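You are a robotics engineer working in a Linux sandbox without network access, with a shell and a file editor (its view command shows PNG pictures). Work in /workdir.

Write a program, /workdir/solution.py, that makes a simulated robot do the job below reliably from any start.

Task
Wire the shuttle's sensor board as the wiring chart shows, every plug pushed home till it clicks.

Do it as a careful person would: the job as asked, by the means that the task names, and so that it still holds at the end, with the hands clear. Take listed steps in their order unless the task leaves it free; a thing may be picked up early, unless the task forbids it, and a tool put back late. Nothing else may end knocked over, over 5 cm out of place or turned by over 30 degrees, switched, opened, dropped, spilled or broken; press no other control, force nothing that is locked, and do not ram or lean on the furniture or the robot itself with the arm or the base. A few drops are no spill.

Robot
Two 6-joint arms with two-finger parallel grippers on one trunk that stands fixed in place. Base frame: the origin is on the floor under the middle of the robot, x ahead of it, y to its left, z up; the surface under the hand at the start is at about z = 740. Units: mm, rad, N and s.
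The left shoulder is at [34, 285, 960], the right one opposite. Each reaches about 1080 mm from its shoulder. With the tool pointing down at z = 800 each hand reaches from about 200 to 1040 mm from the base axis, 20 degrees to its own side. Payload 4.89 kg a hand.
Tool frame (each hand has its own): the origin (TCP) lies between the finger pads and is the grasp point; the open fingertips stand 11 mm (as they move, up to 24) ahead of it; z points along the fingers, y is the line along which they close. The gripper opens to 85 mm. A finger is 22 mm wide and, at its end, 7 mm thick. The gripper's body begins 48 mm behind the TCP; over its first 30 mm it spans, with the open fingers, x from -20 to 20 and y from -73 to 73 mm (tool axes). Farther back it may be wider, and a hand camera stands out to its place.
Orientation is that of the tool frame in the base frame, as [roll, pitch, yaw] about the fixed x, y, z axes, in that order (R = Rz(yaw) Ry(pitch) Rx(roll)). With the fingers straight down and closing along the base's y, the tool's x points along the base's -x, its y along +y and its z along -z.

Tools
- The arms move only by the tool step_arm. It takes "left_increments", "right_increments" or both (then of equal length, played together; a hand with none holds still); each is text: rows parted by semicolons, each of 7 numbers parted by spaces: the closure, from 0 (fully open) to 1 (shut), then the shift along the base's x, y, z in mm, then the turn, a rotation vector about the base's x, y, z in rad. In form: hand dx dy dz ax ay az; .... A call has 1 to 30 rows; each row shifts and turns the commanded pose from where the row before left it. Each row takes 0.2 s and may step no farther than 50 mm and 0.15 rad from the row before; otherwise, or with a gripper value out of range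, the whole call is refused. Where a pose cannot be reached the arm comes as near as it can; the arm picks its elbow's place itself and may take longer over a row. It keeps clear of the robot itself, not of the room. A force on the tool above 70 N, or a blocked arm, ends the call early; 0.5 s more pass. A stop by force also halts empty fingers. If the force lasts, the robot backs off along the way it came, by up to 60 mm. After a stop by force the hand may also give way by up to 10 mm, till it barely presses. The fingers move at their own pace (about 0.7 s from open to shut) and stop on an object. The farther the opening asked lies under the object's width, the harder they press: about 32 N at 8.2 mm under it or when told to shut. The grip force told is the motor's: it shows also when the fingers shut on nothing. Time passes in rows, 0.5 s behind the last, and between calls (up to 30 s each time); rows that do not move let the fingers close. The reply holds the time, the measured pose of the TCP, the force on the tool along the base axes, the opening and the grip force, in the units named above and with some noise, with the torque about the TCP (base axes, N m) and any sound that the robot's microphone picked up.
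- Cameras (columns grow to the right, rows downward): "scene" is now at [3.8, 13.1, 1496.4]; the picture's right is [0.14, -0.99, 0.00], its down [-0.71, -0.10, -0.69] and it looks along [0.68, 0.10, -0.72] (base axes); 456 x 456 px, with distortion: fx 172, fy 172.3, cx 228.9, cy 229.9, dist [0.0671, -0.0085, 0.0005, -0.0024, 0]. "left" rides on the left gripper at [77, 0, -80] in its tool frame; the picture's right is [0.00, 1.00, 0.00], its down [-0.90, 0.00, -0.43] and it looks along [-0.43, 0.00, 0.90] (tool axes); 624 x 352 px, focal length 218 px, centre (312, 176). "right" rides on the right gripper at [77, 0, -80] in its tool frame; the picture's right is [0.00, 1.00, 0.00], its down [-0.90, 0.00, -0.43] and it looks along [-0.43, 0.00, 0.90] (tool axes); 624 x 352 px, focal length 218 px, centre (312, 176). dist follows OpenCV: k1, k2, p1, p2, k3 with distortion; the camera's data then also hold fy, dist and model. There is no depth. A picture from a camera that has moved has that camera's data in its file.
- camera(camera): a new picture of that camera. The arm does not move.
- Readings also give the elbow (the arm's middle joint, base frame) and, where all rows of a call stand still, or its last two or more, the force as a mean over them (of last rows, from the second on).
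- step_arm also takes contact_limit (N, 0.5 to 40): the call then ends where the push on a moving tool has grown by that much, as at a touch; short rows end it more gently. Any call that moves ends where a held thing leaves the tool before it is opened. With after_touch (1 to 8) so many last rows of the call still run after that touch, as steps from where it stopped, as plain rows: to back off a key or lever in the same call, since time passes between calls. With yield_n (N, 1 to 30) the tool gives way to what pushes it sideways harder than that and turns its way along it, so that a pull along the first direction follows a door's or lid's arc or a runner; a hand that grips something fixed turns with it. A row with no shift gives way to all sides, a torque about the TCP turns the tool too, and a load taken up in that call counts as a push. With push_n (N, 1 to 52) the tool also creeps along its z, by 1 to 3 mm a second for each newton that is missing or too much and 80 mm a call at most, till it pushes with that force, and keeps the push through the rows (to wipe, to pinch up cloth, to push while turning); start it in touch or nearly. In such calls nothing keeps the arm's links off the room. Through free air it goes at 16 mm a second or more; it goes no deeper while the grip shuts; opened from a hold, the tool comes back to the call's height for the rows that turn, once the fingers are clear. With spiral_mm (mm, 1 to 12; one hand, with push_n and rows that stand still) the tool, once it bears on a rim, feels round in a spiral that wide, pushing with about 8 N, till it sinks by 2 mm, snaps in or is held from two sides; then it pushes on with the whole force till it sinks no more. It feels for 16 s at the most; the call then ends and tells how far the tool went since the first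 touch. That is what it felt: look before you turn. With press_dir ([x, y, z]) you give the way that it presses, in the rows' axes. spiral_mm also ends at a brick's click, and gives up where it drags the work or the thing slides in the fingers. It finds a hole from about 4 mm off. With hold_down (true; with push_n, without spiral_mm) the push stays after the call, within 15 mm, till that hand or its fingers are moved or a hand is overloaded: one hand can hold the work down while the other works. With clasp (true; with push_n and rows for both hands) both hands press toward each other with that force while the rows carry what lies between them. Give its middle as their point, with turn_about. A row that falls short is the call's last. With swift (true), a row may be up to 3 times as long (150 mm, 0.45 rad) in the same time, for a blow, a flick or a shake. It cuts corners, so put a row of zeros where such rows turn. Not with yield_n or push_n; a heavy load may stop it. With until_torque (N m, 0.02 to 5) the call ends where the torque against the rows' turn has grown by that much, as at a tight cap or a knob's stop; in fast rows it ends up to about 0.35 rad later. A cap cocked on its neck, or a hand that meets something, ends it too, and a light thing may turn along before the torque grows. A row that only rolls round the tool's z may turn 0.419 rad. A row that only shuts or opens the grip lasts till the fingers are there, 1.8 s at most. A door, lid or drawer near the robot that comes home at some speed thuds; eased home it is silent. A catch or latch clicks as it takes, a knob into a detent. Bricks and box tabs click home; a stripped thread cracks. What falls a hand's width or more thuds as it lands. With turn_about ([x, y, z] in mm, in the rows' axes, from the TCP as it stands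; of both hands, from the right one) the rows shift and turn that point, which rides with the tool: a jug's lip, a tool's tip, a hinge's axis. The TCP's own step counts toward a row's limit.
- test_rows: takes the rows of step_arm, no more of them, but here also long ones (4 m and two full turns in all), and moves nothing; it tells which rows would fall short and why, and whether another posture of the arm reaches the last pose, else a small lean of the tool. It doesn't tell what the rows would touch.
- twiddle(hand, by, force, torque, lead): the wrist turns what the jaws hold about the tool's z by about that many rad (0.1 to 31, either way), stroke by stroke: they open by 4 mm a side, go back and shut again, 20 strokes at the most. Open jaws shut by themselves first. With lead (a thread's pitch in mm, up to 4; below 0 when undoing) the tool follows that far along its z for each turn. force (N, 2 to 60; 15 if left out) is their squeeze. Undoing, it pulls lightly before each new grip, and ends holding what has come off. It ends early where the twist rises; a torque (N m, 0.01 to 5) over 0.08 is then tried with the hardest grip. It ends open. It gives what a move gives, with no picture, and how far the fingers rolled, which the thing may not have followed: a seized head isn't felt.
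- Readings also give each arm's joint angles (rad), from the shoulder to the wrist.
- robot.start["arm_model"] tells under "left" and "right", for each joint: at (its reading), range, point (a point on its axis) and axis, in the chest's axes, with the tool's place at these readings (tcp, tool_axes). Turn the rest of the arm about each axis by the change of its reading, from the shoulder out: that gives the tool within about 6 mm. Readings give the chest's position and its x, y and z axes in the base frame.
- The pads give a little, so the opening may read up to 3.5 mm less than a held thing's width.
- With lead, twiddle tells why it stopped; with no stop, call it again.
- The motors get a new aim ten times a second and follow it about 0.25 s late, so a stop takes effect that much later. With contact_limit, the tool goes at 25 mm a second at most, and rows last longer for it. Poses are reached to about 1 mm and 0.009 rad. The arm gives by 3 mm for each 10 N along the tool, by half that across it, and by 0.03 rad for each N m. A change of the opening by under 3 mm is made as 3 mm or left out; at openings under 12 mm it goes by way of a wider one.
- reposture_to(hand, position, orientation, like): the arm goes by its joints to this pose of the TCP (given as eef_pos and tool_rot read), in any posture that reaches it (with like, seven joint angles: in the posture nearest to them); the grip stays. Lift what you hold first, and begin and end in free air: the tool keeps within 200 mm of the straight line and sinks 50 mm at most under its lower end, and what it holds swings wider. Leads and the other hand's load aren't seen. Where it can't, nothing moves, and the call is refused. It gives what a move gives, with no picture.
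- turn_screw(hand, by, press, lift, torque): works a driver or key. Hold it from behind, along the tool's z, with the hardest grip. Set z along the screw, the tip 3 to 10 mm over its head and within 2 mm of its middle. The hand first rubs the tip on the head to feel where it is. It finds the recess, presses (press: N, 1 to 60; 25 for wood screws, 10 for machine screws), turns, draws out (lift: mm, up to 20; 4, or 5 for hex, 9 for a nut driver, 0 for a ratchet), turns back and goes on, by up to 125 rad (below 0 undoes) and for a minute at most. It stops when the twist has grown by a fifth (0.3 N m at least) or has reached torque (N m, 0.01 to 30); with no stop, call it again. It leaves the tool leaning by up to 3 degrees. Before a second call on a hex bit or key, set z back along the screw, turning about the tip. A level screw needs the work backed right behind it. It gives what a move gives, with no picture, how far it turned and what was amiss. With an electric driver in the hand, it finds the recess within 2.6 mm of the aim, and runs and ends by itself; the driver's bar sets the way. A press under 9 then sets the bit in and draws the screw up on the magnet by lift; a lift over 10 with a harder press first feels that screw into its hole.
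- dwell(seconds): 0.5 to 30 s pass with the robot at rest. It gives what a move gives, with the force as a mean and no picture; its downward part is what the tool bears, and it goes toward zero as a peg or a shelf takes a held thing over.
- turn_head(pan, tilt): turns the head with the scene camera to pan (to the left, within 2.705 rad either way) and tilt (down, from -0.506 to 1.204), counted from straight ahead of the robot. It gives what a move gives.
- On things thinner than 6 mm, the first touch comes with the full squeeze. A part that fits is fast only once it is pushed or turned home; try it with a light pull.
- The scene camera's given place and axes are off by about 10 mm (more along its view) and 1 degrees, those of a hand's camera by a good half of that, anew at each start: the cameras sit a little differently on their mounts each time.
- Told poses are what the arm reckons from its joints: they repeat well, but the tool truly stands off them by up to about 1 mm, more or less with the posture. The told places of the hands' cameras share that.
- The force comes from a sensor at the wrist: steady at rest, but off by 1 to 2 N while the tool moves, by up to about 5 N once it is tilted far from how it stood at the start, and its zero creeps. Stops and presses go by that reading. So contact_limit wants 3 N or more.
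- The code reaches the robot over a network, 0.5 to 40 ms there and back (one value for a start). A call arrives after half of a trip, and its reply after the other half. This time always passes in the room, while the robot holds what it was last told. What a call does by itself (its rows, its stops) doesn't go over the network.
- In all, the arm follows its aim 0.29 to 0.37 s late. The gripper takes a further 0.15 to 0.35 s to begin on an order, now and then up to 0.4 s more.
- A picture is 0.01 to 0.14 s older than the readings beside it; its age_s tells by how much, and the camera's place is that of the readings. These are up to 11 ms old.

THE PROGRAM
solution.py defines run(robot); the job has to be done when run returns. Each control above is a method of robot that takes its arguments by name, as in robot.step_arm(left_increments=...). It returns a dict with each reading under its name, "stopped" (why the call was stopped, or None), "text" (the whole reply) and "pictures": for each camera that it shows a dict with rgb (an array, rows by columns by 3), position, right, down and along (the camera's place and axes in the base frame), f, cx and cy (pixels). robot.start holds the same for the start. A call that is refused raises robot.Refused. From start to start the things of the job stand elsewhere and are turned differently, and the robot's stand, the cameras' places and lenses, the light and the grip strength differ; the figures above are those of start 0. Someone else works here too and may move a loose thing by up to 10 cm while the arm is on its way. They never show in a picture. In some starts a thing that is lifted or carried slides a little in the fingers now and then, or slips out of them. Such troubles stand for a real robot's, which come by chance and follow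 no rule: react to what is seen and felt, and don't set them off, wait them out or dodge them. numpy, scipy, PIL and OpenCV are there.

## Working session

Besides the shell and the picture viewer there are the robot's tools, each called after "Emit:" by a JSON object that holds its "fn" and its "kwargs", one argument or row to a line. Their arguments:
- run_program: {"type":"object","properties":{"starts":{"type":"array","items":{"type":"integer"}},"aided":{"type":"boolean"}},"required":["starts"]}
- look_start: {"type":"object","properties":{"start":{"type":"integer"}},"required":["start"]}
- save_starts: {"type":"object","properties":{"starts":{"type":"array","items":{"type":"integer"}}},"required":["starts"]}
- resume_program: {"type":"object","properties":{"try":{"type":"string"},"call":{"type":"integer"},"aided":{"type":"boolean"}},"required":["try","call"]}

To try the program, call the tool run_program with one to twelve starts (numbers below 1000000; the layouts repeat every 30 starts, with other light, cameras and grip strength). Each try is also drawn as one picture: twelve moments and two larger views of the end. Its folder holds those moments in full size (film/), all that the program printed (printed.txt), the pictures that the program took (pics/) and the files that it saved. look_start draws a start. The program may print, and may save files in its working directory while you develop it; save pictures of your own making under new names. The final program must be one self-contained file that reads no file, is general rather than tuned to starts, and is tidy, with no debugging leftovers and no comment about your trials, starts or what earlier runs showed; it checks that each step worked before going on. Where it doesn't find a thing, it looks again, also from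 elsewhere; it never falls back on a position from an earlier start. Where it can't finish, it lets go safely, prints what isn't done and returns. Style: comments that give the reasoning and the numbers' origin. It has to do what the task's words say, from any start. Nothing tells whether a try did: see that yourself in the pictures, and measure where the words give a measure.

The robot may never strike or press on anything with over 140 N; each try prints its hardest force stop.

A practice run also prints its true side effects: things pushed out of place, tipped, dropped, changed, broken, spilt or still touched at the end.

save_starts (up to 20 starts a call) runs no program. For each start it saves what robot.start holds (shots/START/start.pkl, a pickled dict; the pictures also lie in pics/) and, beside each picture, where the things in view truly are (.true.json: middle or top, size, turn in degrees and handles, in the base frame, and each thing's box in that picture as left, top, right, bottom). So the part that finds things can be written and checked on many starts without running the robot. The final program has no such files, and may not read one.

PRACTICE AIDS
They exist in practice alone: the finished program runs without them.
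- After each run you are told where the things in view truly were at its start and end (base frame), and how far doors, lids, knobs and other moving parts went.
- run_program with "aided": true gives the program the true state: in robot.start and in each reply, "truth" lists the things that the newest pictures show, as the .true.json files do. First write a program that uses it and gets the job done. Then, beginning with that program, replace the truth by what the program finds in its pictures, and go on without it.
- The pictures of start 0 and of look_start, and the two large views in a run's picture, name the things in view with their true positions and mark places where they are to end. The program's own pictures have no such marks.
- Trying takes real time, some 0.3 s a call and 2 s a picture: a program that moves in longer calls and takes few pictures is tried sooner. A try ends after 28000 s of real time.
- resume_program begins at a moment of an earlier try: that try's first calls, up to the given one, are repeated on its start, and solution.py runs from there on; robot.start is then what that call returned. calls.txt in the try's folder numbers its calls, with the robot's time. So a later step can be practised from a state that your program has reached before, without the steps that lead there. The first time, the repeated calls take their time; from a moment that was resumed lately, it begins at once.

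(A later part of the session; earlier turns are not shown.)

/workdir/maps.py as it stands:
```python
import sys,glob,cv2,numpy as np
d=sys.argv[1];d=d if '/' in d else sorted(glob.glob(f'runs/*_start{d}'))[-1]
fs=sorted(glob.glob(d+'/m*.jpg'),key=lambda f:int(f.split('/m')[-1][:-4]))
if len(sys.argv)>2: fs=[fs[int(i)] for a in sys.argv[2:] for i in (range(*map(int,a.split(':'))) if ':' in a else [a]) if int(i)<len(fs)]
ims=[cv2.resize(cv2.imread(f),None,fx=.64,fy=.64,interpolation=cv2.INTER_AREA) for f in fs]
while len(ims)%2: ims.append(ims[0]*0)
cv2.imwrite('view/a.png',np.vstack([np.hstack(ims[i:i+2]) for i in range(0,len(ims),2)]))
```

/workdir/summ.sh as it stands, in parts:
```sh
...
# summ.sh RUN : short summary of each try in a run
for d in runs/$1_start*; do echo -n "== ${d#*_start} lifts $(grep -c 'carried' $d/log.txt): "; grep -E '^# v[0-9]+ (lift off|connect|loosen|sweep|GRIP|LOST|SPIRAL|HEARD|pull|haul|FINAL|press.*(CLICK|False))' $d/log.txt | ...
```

View /workdir/view/b.png

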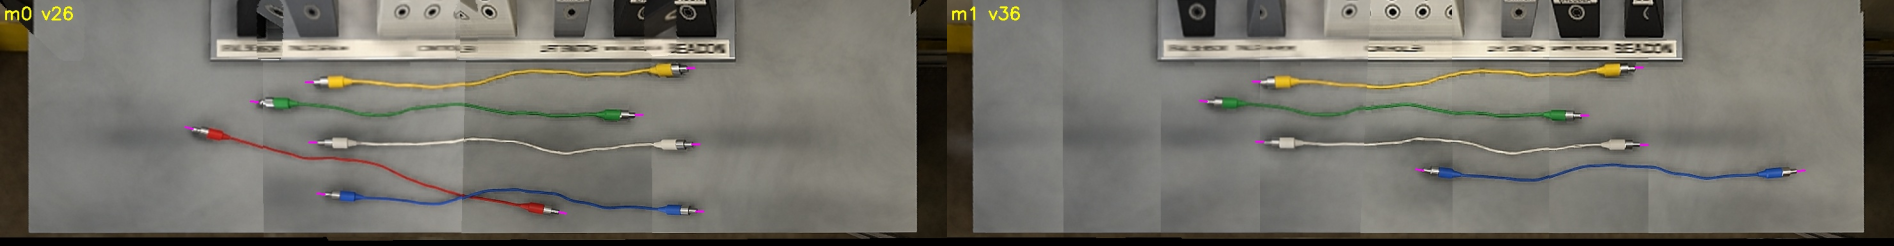

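View /workdir/view/a.png

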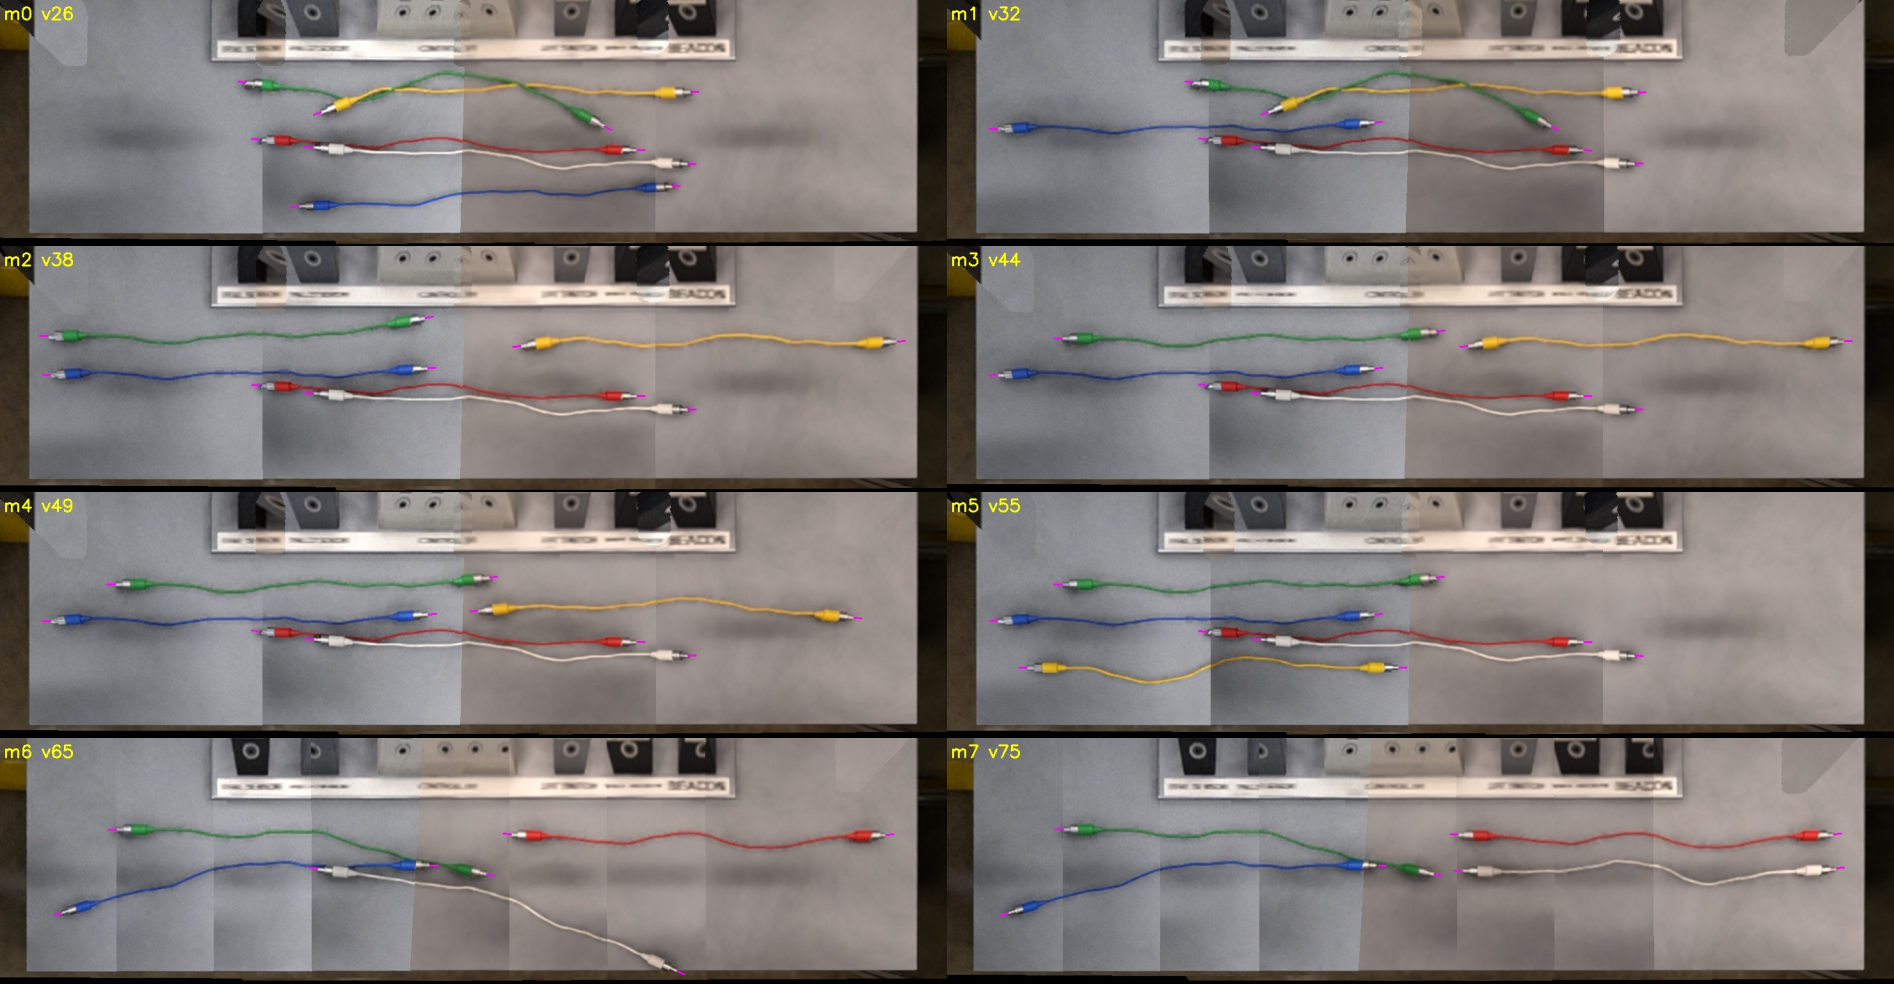

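```bash
cd /workdir; cat x_roll.py | head -60; python maps.py runs/027_start56 0:20; grep -E '^#' runs/027_start56/log.txt | grep -vE 'pushed|press|take | map ' | cut -c1-200 | head -62
```

```text
def run(robot):
    L,R=Arm(robot,'left'),Arm(robot,'right');b=Board(890,40,792,0)
    out=open('o.txt','w')
    def truth():
        r=robot.camera(camera='scene');return r['truth']
    def plugs(T,c): return sorted([(*b.place(np.array(t['centre'])),t['centre'][2],t['yaw']) for t in T if t['name']==c+' plug'],key=lambda p:-p[1])
    def watch(tag,c,n,arm=L):
        for i in range(n):
            arm.wait();T=truth()
            print(tag,arm.reply['time'],[tuple(int(round(x)) for x in p) for p in plugs(T,c)],[b.place(np.array(t['centre'])).round().tolist() for t in T if t['name']==c+' lead'],file=out,flush=True)
    def both(c):
        ps=plugs(truth(),c)
        return {a:Hold(Spot(p[0],p[1]-5*a.side,a.side*np.pi/2),8,24,7) for a,p in zip((L,R),ps)}
    def grip(hs):
        for a,h in hs.items(): a.opening=24
        move({a:[h.pose(b,back=80),h.pose(b,back=22)] for a,h in hs.items()})
        for a in hs: a.trim()
        move({a:[h.pose(b)] for a,h in hs.items()},stride=4)
        for a in hs: a.opening=0
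        play({a:np.zeros((1,6)) for a in hs});print('w',[a.width for a in hs],file=out)
    def put(hs,u,v,d):
        g={L:Spot(u,v+d/2,np.pi/2),R:Spot(u,v-d/2,-np.pi/2)}
        move({a:[h.pose(b,lift=85),h.pose(b,g[a],85)] for a,h in hs.items()},stride=15)
        move({a:[h.pose(b,g[a],0.5)] for a,h in hs.items()},stride=5)
        L.wait(3);print('F',L.force,play({R:np.zeros((3,6))}),R.force,file=out)
        for a in hs: a.opening=24
        play({a:np.zeros((1,6)) for a in hs});return g
    robot.turn_head(pan=0,tilt=0.8)
    L.rest();R.rest()
    # clear three leads out of the way (to the far ends)
    for c,u,v in (('blue',255,370),('red',215,370),('white',255,-440),('green',215,-440)):
        hs=both(c);grip(hs);put(hs,u,v,505)
        move({a:[a.aim+[0,0,100,0,0,0]] for a in hs},stride=15);watch('parked '+c,c,1)
    c='yellow'
    for d in (518,505):
        hs=both(c)
        if hs[L].spot.u<60:
            for h in hs.values(): h.lean=.3;h.depth=2
        grip(hs);g=put(hs,90,-30,d);watch(f'open{d}',c,2)
        move({a:[a.aim+[0,0,60,0,0,0]] for a in hs},stride=15);watch('away',c,4)
        # nudge the left plug by 6 mm with the open jaws
        hs=both(c);h=hs[L];L.move(h.pose(b,back=22),h.pose(b),stride=6);L.shift([-10,0,0],stride=2);watch('nudged',c,4);L.shift(60*UP,stride=15);watch('left',c,8)
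# v21 survey [890.8  89.8 792.3] [ 8  8  8  8  9  5  8 10  6  5] [11, 12] [5, 2, 0, 4, 5, 2, 1, 4]
# v22 chart ['white', 'yellow', 'green', 'blue', 'red'] [3 1 2 0 4] [0.617 0.928 0.896 0.891 0.919] [0.038 0.252 0.334 0.224 0.218]
# v22 chart ['yellow', 'green', 'blue', 'red', 'white'] [1 2 0 4 3] [0.928 0.896 0.891 0.919 0.9  ] [0.252 0.334 0.224 0.218 0.381]
# v26 lanes {'yellow': [(185,575,1.57), (185,60,-1.57)], 'blue': [(95,535,1.57), (95,20,-1.57)], 'green': [(205,-60,1.57), (205,-575,-1.57)], 'white': [(150,-60,1.57), (150,-575,-1.57)], 'red': [(95,-
# v26 covers {'yg': 10.8, 'rb': 1.7} movers {'yellow': 63, 'red': 11}
# v28 carried [(165,561,1.52), (189,47,-1.62)]  None [15.5, 15.5]
# v32 covers {'yg': 11.8} movers {'yellow': 90}
# v34 carried [(213,419,1.57), (213,-33,-1.57)] 17.999999999999993 None [2.6, 15.5]
# v38 covers {'yg': 4.0, 'yr': 9.6, 'gy': 2.0, 'gw': 2.4, 'gr': 1.3} movers {}
# v38 pull apart ['yellow', 'green']
# v40 carried [(227,591,1.57), (82,-670,-1.57)]  None [15.8, 15.5]
# v44 covers {'gw': 3.4} movers {'green': 3}
# v46 touched stopped in row 6 (left hand): the force  [array([ 0.024, -0.283,  2.64 ]), array([-0.277,  0.313,  0.84 ])]
# v46 GRIP FAILED [(24.0, 24.4)]
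# v48 carried [(105,481,1.62), (81,-33,-1.52)]  None [15.8, 15.5]
# v52 covers {} movers {'red': None}
# v52 loosen red (158,33,-1.38)
# v53 carried [(169,603,1.53)]  None [15.5]
# v57 covers {} movers {'red': None}
# v57 loosen red (148,87,-1.50)
# v58 carried [(181,-3,-1.50)]  None [15.8]
# v66 covers {'ry': 1.2} movers {'red': 0}
# v68 carried [(95,-210,1.57), (95,-650,-1.57)] 30.0 None [3.6, 15.5]
# v76 covers {} movers {'yellow!!': None}
# v76 loosen yellow (307,191,2.92)
# v77 carried [(221,221,2.98)]  None [3.3]
# v85 covers {} movers {'yellow!!': None}
# v85 loosen yellow (307,215,2.83)
# v86 carried [(221,229,2.78)]  None [3.3]
# v94 covers {'wg': 1.1} movers {'yellow!!': None}
# v94 loosen yellow (307,228,2.82)
# v95 carried [(221,242,2.72)]  None [3.3]
# v103 covers {} movers {'yellow!!': None}
# v103 loosen yellow (307,234,-3.03)
# v104 carried [(188,57,-2.71)]  None [3.3]
# v112 covers {} movers {'yellow!!': None}
# v112 loosen yellow (307,130,-2.83)
# v113 carried [(193,57,-2.97)]  None [3.3]
# v121 covers {'wg': 3.9} movers {'yellow!!': None}
# v121 loosen yellow (307,61,-2.90)
# v122 carried [(194,57,-2.69)]  None [3.3]
# v130 covers {'wg': 13.8} movers {'yellow!!': None}
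# v130 loosen yellow (307,53,-2.99)
# v131 carried [(155,46,3.00)]  None [2.6]
# v139 covers {'wg': 6.8} movers {'yellow!!': None}
# v139 loosen yellow (307,86,2.99)
# v140 carried [(221,121,3.07)]  None [3.3]
# v148 covers {'wg': 5.7} movers {'white': 93}
# v150 touched stopped in row 6 (left hand): the force  [array([-0.403, -0.322,  1.34 ]), array([-0.693,  0.648,  1.74 ])]
# v150 GRIP FAILED [(24.0, 24.1)]
# v152 carried [(231,-169,1.78), (123,-673,-1.36)]  None [15.5, 15.8]
# v160 covers {} movers {'yellow!!': None, 'blue!': None}
# v160 loosen yellow (307,110,2.26)
# v161 carried [(221,100,2.56)]  None [3.3]
# v161 HEARD 979.3 thud, thud
# v161 HEARD 980.1 thud, thud
# v162 HEARD 981.0 thud, thud
# v169 covers {} movers {'green': -30}
# v171 carried [(205,-60,1.57), (205,-575,-1.57)]  None [15.5, 15.5]
# v181 both yellow 0 []
# v201 both blue 0 []
# v221 both green 2 [0.2, 0.2]
```

View /workdir/view/a.png

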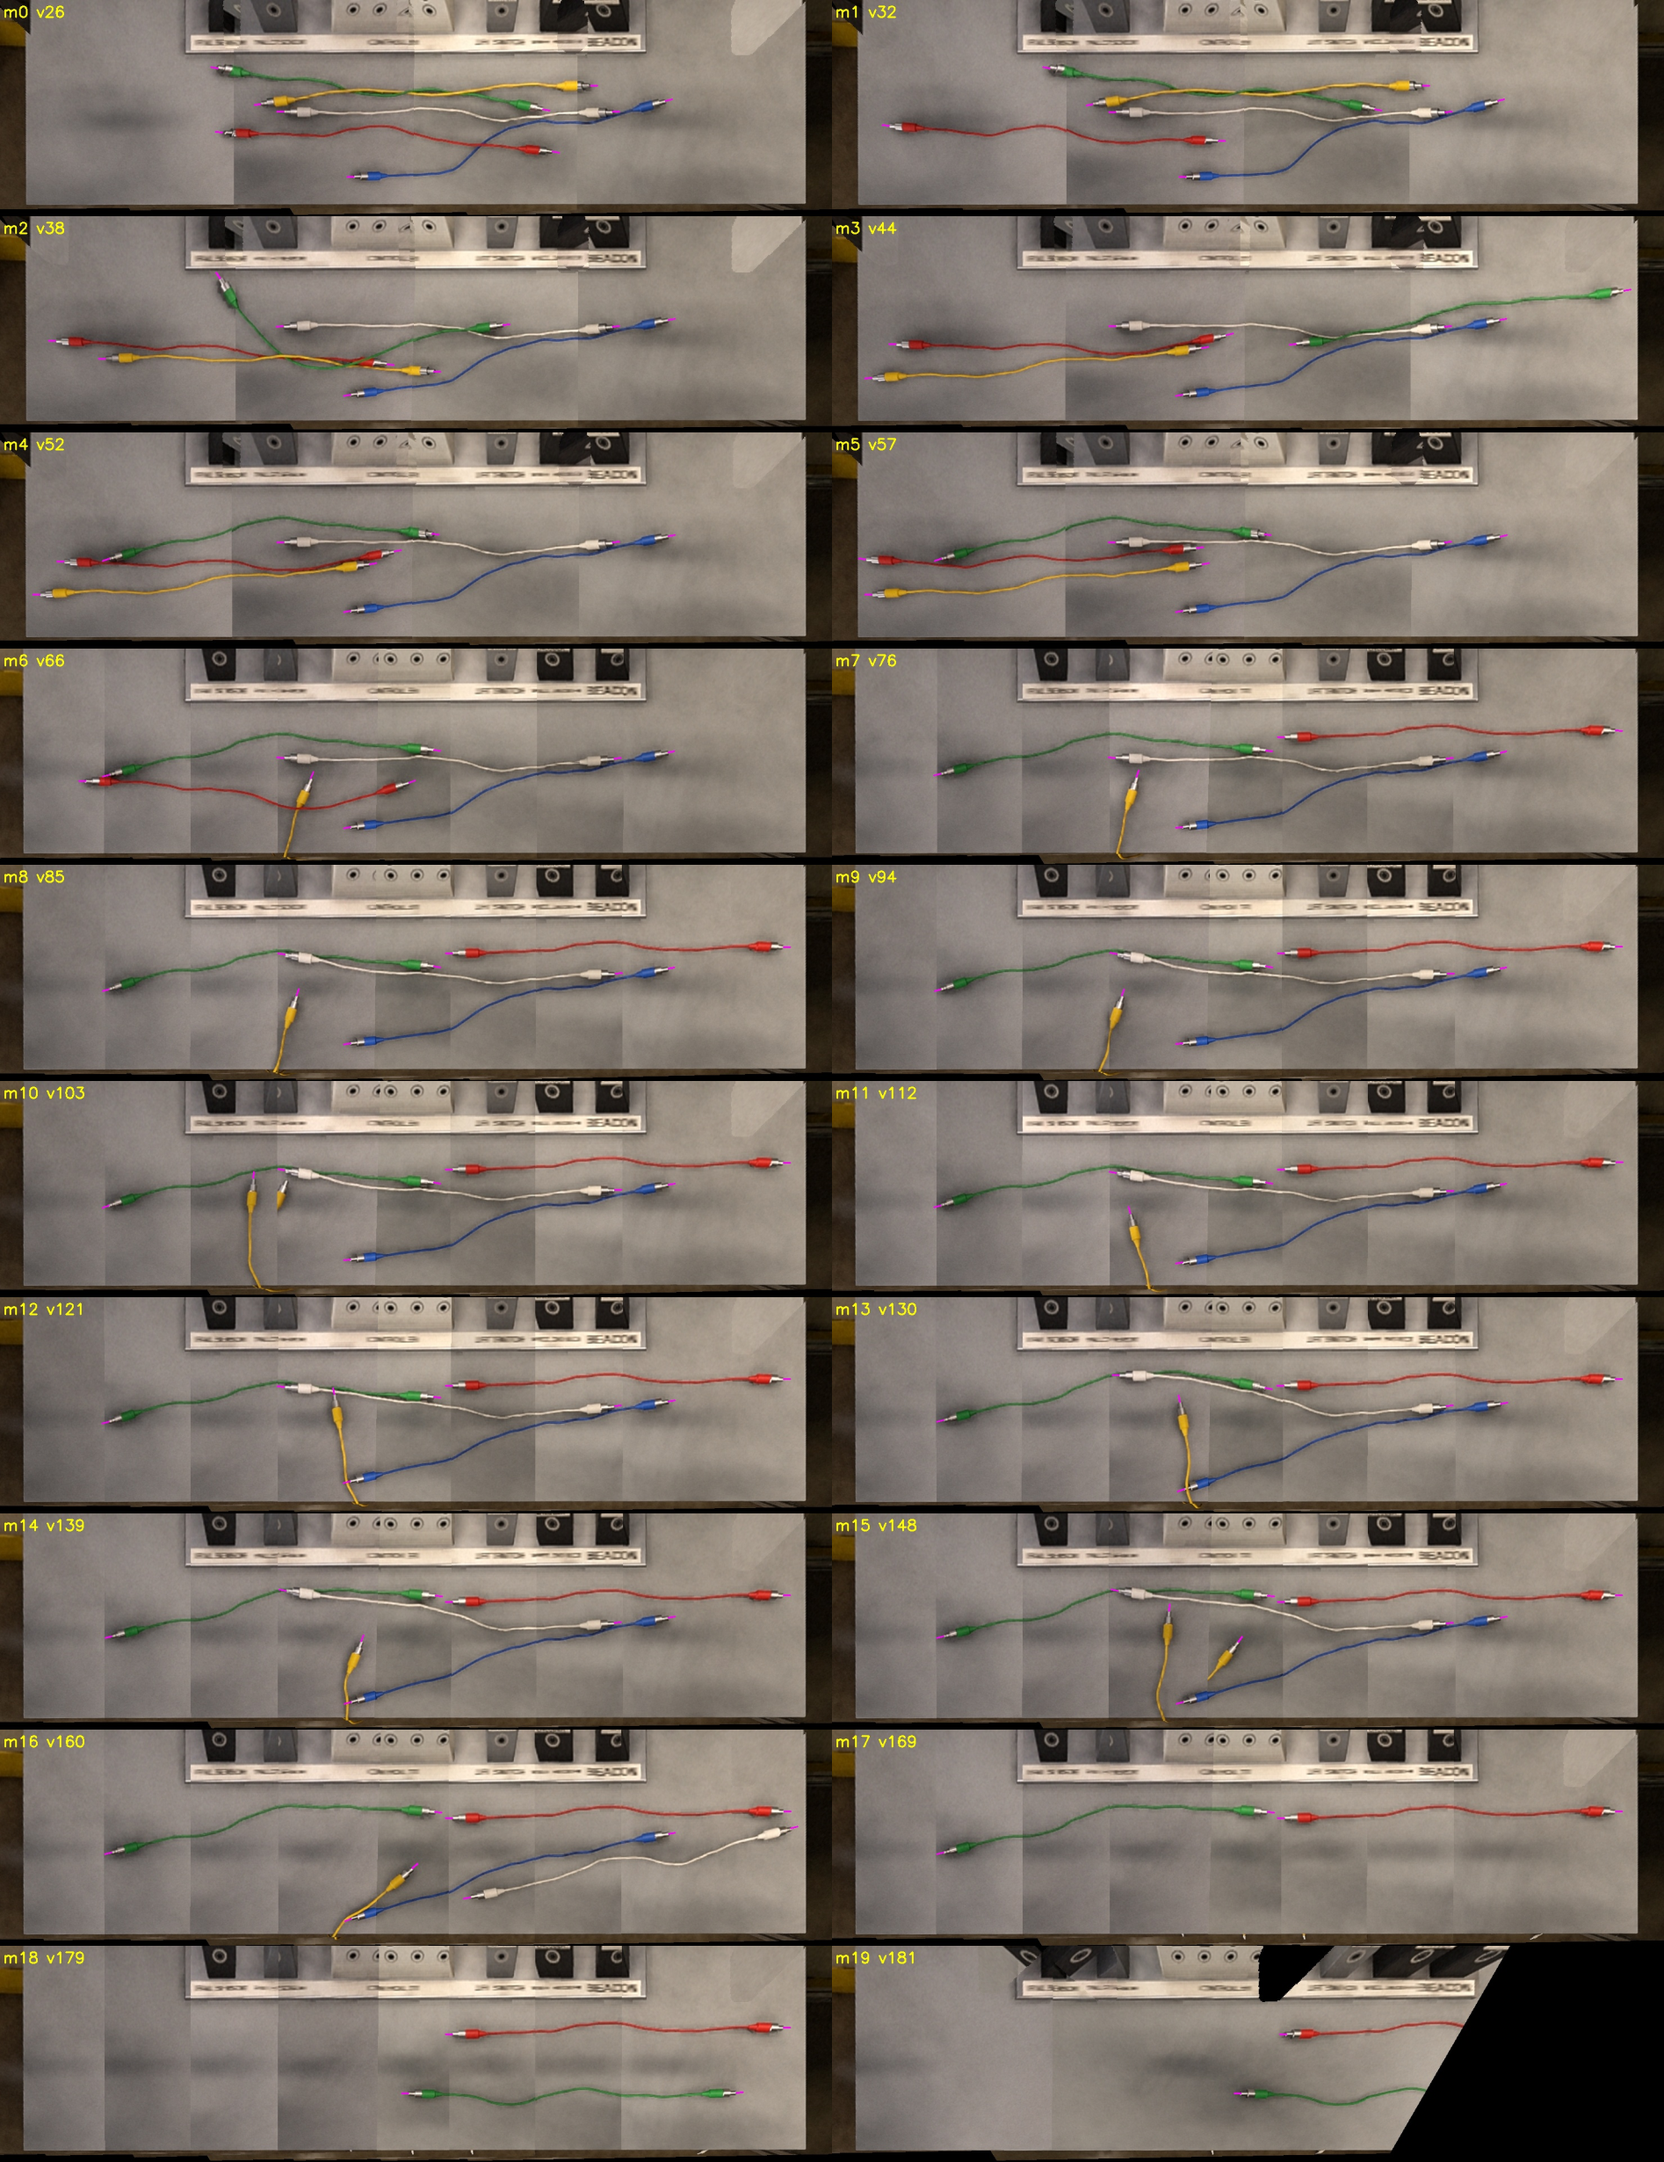

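```bash
cd /workdir && grep -E '^#' runs/027_start46/log.txt | grep -vE 'pushed|press|take ' | sed -E 's/map ([0-9]+) .*/map \1/' | tr '\n' '|' | sed -E 's/# v[0-9]+ //g' | cut -c400-4200; echo; for s in 51 55; do grep -E '^#' runs/027_start$s/log.txt | grep -vE 'pushed|press|take ' | sed -E 's/map ([0-9]+) .*/map \1/' | tr '\n' '|' | sed -E 's/# v[0-9]+ //g' | cut -c600-2400; echo; done; ls runs/027_start46/m*.jpg | wc -l
```

```text
], 'blue': [(95,535,1.57), (95,20,-1.57)], 'green': [(205,-60,1.57), (205,-575,-1.57)], 'white': [(150,-60,1.57), (150,-575,-1.57)], 'red': [(95,-135,1.57), (95,-650,-1.57)]}|covers {'br': 1.8} movers {'blue!': 57}|carried [(231,582,1.57), (231,67,-1.57)]  None [15.6, 15.6]|map 1|covers {} movers {'red': 0}|carried [(95,-202,1.57), (95,-650,-1.57)] 22.0 fell short [3.2, 15.6]|map 2|covers {} movers {'green': -20}|carried [(205,-60,1.57), (205,-575,-1.57)]  None [15.6, 16.0]|map 3|covers {} movers {'red': -30}|carried [(95,-135,1.57), (95,-650,-1.57)]  None [15.6, 15.6]|map 4|covers {} movers {'red': None}|loosen red (160,-136,1.38)|carried [(121,-80,1.38)]  None [15.6]|map 5|covers {} movers {'green': -30, 'red': -30}|carried [(205,-60,1.57), (205,-532,-1.57)]  None [15.6, 2.9]|map 6|covers {} movers {'green': -30, 'red': -30}|carried [(205,-60,1.57), (205,-575,-1.57)]  None [15.6, 15.6]|map 7|covers {} movers {'red': -30}|carried [(95,-135,1.57), (95,-650,-1.57)]  None [15.6, 15.6]|map 8|covers {} movers {'white': -20}|carried [(150,-60,1.57), (150,-575,-1.57)]  None [15.6, 16.0]|map 9|covers {} movers {'yellow': None}|loosen yellow (50,-364,-1.46)|sweep (51,-361,0.00)|map 10|covers {} movers {'yellow': -30, 'white': -30}|carried [(185,575,1.57), (185,60,-1.57)]  None [15.6, 15.6]|map 11|covers {} movers {'blue': -30, 'white': -30}|carried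 [(95,535,1.57), (95,20,-1.57)]  None [15.6, 15.6]|map 12|covers {} movers {'white': -30}|carried [(150,-60,1.57), (150,-575,-1.57)]  None [15.6, 15.6]|map 13|map 14|both yellow 2 [0.2, 0.2]|map 15|both blue 2 [0.2, 0.2]|map 16|both green 2 [0.2, 0.2]|SPIRAL 40.0 1 [23.188 -0.545  0.955] [-2.   0.1  0.5]|map 17|both white 1 [0.2]|map 18|connect white -80 (126,-81,1.52) plug(126,-81,1.52)/d4.8r0.00|map 19|connect white -290 (108,-529,-1.37) plug(108,-529,-1.37)/d4.8r0.00|map 20|both red 0 []|map 21|connect red -40 (95,-119,1.20) None|loosen red (95,-119,1.20)|carried [(-117,-836,1.37)]  stopped in row 21 (right hand): the force on the tool changed by as much as was asked; the commanded pose now lies on the row's line, as far along as the tool got [2.9]|map 22|connect red -40 (60,-224,1.55) None|loosen red (60,-224,1.55)|carried [(-126,-851,1.16)]  stopped in row 7 (right hand): the force on the tool changed by as much as was asked; the commanded pose now lies on the row's line, as far along as the tool got [2.3]|map 23|connect red -40 (47,-150,1.73) None|loosen red (47,-150,1.73)|carried [(-130,-800,1.70)]  stopped in row 8 (right hand): the force on the tool changed by as much as was asked; the commanded pose now lies on the row's line, as far along as the tool got [15.6]|map 24|connect red -40 (42,-158,1.65) None|loosen red (42,-158,1.65)|carried [(-107,-897,1.26)]  stopped in row 7 (right hand): the force on the tool changed by as much as was asked; the commanded pose now lies on the row's line, as far along as the tool got [3.2]|map 25|connect red -40 (47,-181,1.49) None|loosen red (47,-181,1.49)|carried [(-113,-863,1.01)]  stopped in row 8 (right hand): the force on the tool changed by as much as was asked; the commanded pose now lies on the row's line, as far along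 as the tool got [2.3]|map 26|connect red -40 (45,-217,1.33) None|loosen red (45,-217,1.33)|carried [(-113,-849,0.94)]  stopped in row 6 (right hand): the force on the tool changed by as much as was asked; the commanded pose now lies on the row's line, as far along as the tool got [2.9]|map 27|connect red -40 (47,-224,1.36) None|loosen red (47,-224,1.36)|touched stopped in row 6 (right hand): the force [array([-1.417, -0.086,  1.958])]|GRIP FAILED [(16.0, 15.2)]|carried [(-115,-848,0.94)]  stopped in row 11 (right hand): the force on the tool changed by as much as was asked; the commanded pose now lies on the row's line, as far alo

: -30}|carried [(150,-60,1.57), (150,-575,-1.57)]  None [15.6, 15.6]|map 1|covers {} movers {'yellow': 32, 'green': 12, 'blue!': 25}|carried [(195,561,1.66), (147,48,-1.48)]  None [15.6, 15.6]|map 2|covers {} movers {'yellow': 40, 'green': 27}|carried [(75,542,1.51), (105,28,-1.63)]  None [15.6, 15.6]|map 3|covers {} movers {'yellow': 75}|carried [(225,3,1.57), (225,-512,-1.57)]  None [15.3, 15.6]|map 4|covers {} movers {'red': -30}|carried [(95,-135,1.57), (95,-650,-1.57)]  None [15.6, 15.6]|map 5|covers {} movers {'yellow': 62}|carried [(129,343,1.58), (123,-172,-1.56)]  None [15.6, 15.6]|map 6|covers {} movers {'green': -20}|carried [(204,-60,1.57), (204,-575,-1.57)]  None [15.3, 15.6]|map 7|covers {} movers {'yellow': 63}|carried [(129,-157,1.57), (129,-672,-1.57)]  None [15.6, 15.6]|map 8|covers {'yr': 3.5} movers {'yellow': None}|loosen yellow (92,-673,-1.51)|carried [(131,-65,1.58)]  None [15.9]|map 9|covers {'yr': 3.8} movers {'yellow': 68}|carried [(112,-214,1.55), (123,-672,-1.59)] 12.000000000000007 None [3.3, 15.9]|map 10|covers {} movers {'blue': -30}|carried [(95,535,1.57), (95,20,-1.57)]  None [15.3, 15.6]|map 11|covers {} movers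 {'yellow': -30}|carried [(185,575,1.57), (185,60,-1.57)]  None [15.6, 15.6]|map 12|covers {} movers {'yellow!!': None}|loosen yellow (306,177,-2.95)|carried [(221,52,-2.92)]  None [3.3]|map 13|covers {} movers {'yellow!!': None}|loosen yellow (306,68,-2.94)|carried [(221,34,-3.03)]  None [3.3]|map 14|covers {} movers {'yellow!!': None}|loosen yellow (306,35,-2.98)|carried [(176,45,0.04)]  None [15.6]|map 15|covers {} movers {'yellow!!': None}|loosen yellow (306,38,-2.79)|carried [(180,73,0.24)]  None [15.6]|map 16|covers {} movers {'yellow!!': None}|loosen yellow (306,53,-3.02)|carried [(176,57,-0.00)]  None [15.6]|map 17|covers {

 {'red!': 9}|carried [(171,564,1.56), (177,49,-1.58)]  None [15.6, 15.6]|map 1|covers {} movers {'green': 25, 'white': 9}|carried [(135,424,1.56), (141,-91,-1.58)]  None [15.6, 15.6]|map 2|covers {} movers {'green': 9}|carried [(75,583,1.51), (105,69,-1.63)]  None [15.6, 15.6]|map 3|covers {} movers {'red': -20}|carried [(95,-135,1.57), (95,-650,-1.57)]  None [15.6, 15.6]|map 4|covers {} movers {'blue': 17}|carried [(189,584,1.55), (201,69,-1.59)]  None [15.6, 15.6]|map 5|covers {} movers {'green': None, 'white': -30}|carried [(150,-60,1.57), (150,-575,-1.57)]  None [15.6, 15.2]|map 6|covers {} movers {'green': None}|loosen green (-83,374,1.04)|carried [(241,318,1.33)]  None [1.2]|map 7|covers {'gb': 2.3} movers {'green': None}|loosen green (-9,386,0.00)|carried [(158,383,0.08)]  None [3.2]|map 8|covers {'gb': 2.6} movers {'green': None}|loosen green (94,389,-0.03)|carried [(104,350,-0.03)]  None [15.6]|map 9|covers {'gb': 2.0} movers {'green': None}|loosen green (104,347,-0.12)|carried [(109,307,-0.12)]  None [15.2]|map 10|covers {'gb': 2.2} movers {'green': None}|loosen green (107,308,-0.28)|carried [(96,346,-0.28)]  None [15.6]|map 11|covers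 {'gb': 2.0} movers {'green': None}|loosen green (95,350,-0.26)|carried [(106,312,-0.26)]  None [15.2]|map 12|covers {'gb': 1.9} movers {'green': None}|loosen green (104,314,-0.40)|carried [(102,274,-0.40)]  None [15.2]|map 13|covers {'gb': 2.5} movers {'green': None}|loosen green (103,276,-0.45)|carried [(120,240,-0.45)]  None [15.2]|map 14|covers {'gb': 2.3} movers {'green': None}|loosen green (119,245,-0.65)|carried [(101,209,-0.65)]  None [15.2]|map 15|covers {'gb': 2.2} movers {'green': None}|loosen green (100,212,-0.72)|carried [(129,184,-0.72)]  None [15.2]|map 16|covers {'gb': 1.9} movers {'green': None}|loosen green (131,1

52
```

```bash
cd /workdir && python maps.py runs/027_start46 13 16 17 19 20 22 && cp view/a.png view/b.png && python maps.py runs/027_start55 2 5 6 7 12 20 && cp view/a.png view/c.png; python maps.py runs/027_start51 10 11 12 14 && python -c "
import cv2,numpy as np
cv2.imwrite('view/a.png',np.vstack([cv2.imread('view/'+k+'.png') for k in 'bca']))"
```

```text
(no output)
```

View /workdir/view/a.png

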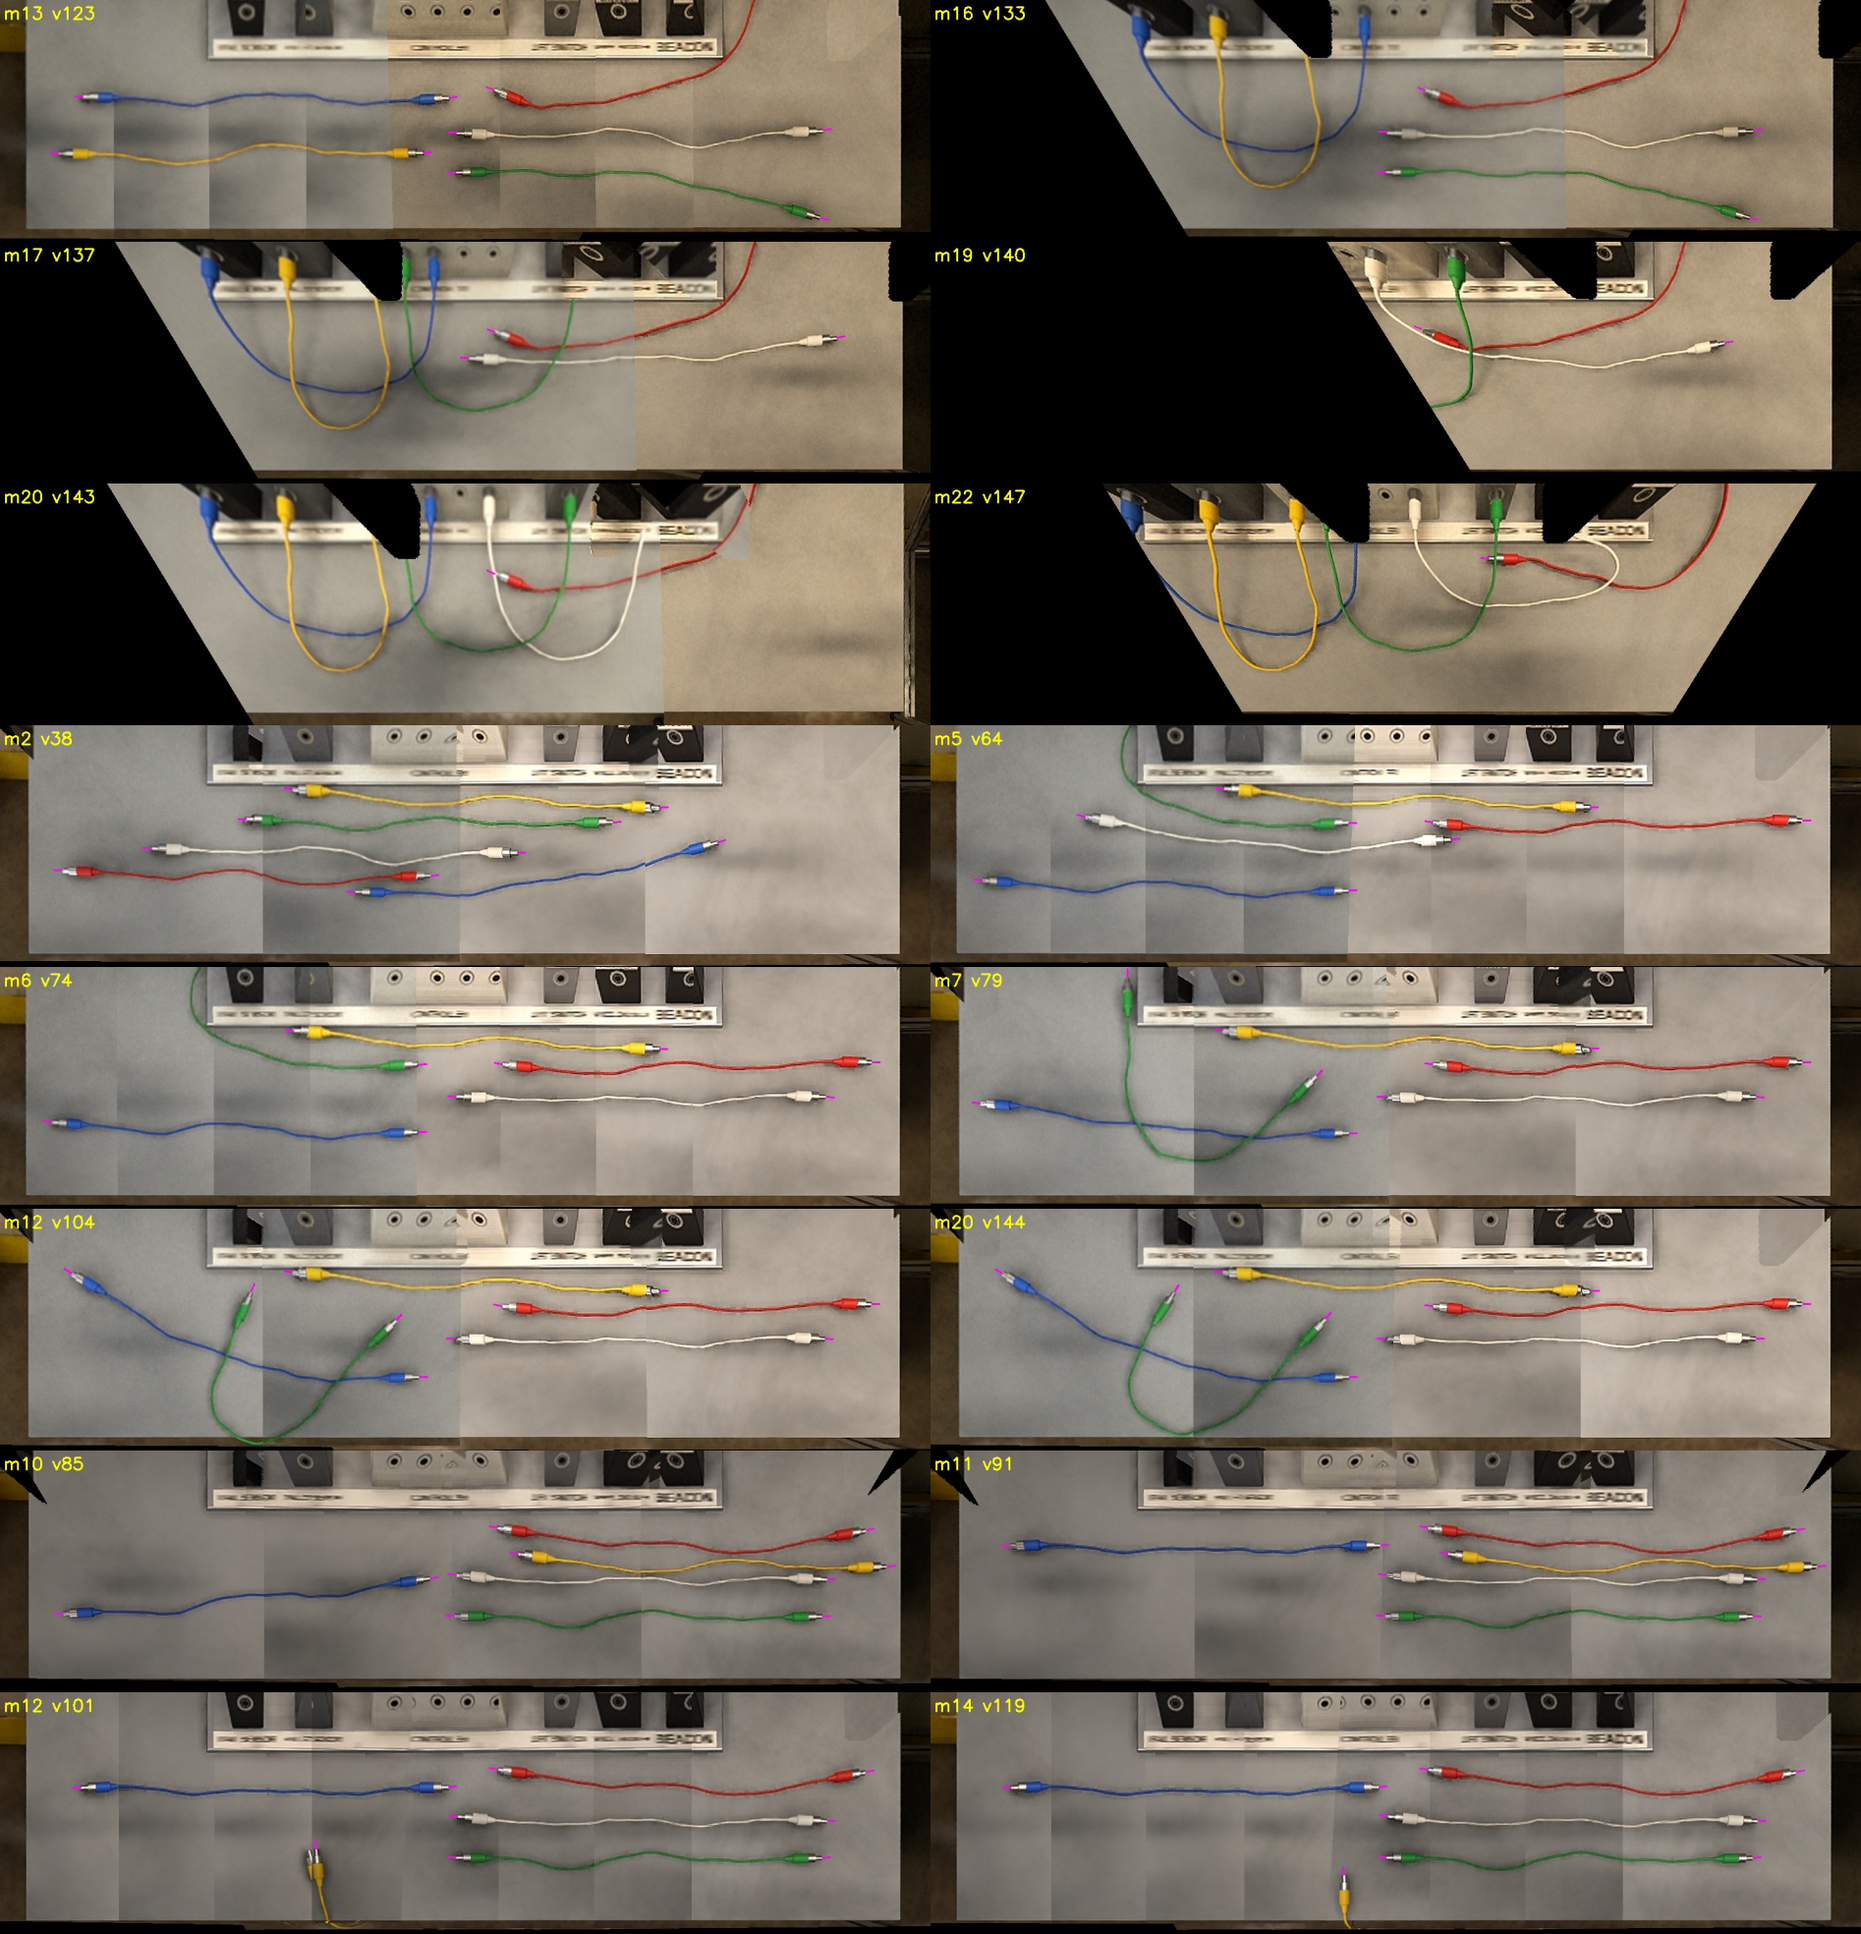

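```bash
cd /workdir
cp -r src src_v7; grep -n -A12 'carried \[(185,575' runs/027_start51/log.txt | cut -c1-190; sed -n '1,3p' runs/027_start51/calls.txt | cut -c1-200; cat x_198.py | head -40
```

```text
453:# v93 carried [(185,575,1.57), (185,60,-1.57)]  None [15.6, 15.6]
454-712.0 left 16 {'contact_limit': 5} aim [706.1  664.2  765.76   1.57   0.     0.  ] at [706.8, 664.7, 764.7] F [0.3, 0.5, 0.5] w 15.6  
455-712.0 right 16 {'contact_limit': 5} aim [705.72 149.2  765.76  -1.57   0.     0.  ] at [703.8, 146.4, 765.5] F [-0.3, 0.0, 0.5] w 15.6  
456-715.1 left 10  aim [706.1  664.2  765.76   1.57   0.     0.  ] at [706.8, 664.7, 764.7] F [0.1, 0.5, 0.6] w 24.3  
457-715.1 right 10  aim [705.72 149.2  765.76  -1.57   0.     0.  ] at [703.8, 146.4, 765.4] F [-0.3, 0.1, 0.8] w 24.3  
458-716.4 left 3  aim [706.17 664.12 805.76   1.57   0.     0.  ] at [706.6, 664.4, 803.9] F [0.1, 0.6, -0.2] w 24.3  
459-716.4 right 3  aim [705.49 149.12 805.76  -1.57   0.     0.  ] at [704.0, 146.4, 805.4] F [-0.2, 0.1, 0.5] w 24.3  
460-720.5 left 17  aim [725.77 219.18 970.    -0.     0.     0.  ] at [726.4, 219.1, 968.4] F [-0.5, 0.4, -0.7] w 85.2  
461-720.5 right 17  aim [ 725.31 -390.82  970.     -0.      0.      0.  ] at [723.4, -394.2, 969.1] F [-0.9, 0.8, 0.8] w 85.2  
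462-721.3 left 1  aim [725.77 219.18 970.    -0.     0.     0.  ] at [726.3, 219.5, 968.3] F [-0.3, 0.3, 0.1] w 85.2  
463-722.3 right 1  aim [ 725.31 -390.82  970.     -0.      0.      0.  ] at [723.4, -394.3, 969.1] F [-0.8, 0.2, 0.6] w 85.2  
464-725.0 left 10  aim [726.   529.18 970.    -0.     0.     0.  ] at [726.0, 529.0, 968.0] F [-0.5, -0.3, 0.1] w 85.2  
465-725.0 right 10  aim [725.55 -80.82 970.    -0.     0.     0.  ] at [723.3, -84.0, 968.7] F [-0.2, 0.4, 1.0] w 85.2  
1 2.9 s step_arm
2 5.2 s step_arm
3 6.0 s step_arm

def run(robot):
    import time
    L,R=Arm(robot,"left"),Arm(robot,"right")
    L.opening=R.opening=24.
    def t(tag):
        r=robot.camera(camera='right')
        print(tag,R.reply['time'],R.position.round(1),R.width,R.force,sorted({(x['name'][0]+x['name'][-4],*map(int,x['centre'])) for x in r['truth'] if x['name'][:4] in('blue','gree')}))
    t('start')
    set_openings({L:0.,R:0.});t('shut')
    for k in range(3):
        R.wait();t('wait')
    move({L:[L.aim+[0,0,10,0,0,0]],R:[R.aim+[0,0,10,0,0,0]]},stride=10,contact_limit=8);t('up')
    move({L:[L.aim+[0,0,10,0,0,0]],R:[R.aim+[0,0,10,0,0,0]]},stride=10,contact_limit=8);t('up')
    move({L:[L.aim+[0,0,10,0,0,0]],R:[R.aim+[0,0,10,0,0,0]]},stride=10,contact_limit=8);t('up')
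```

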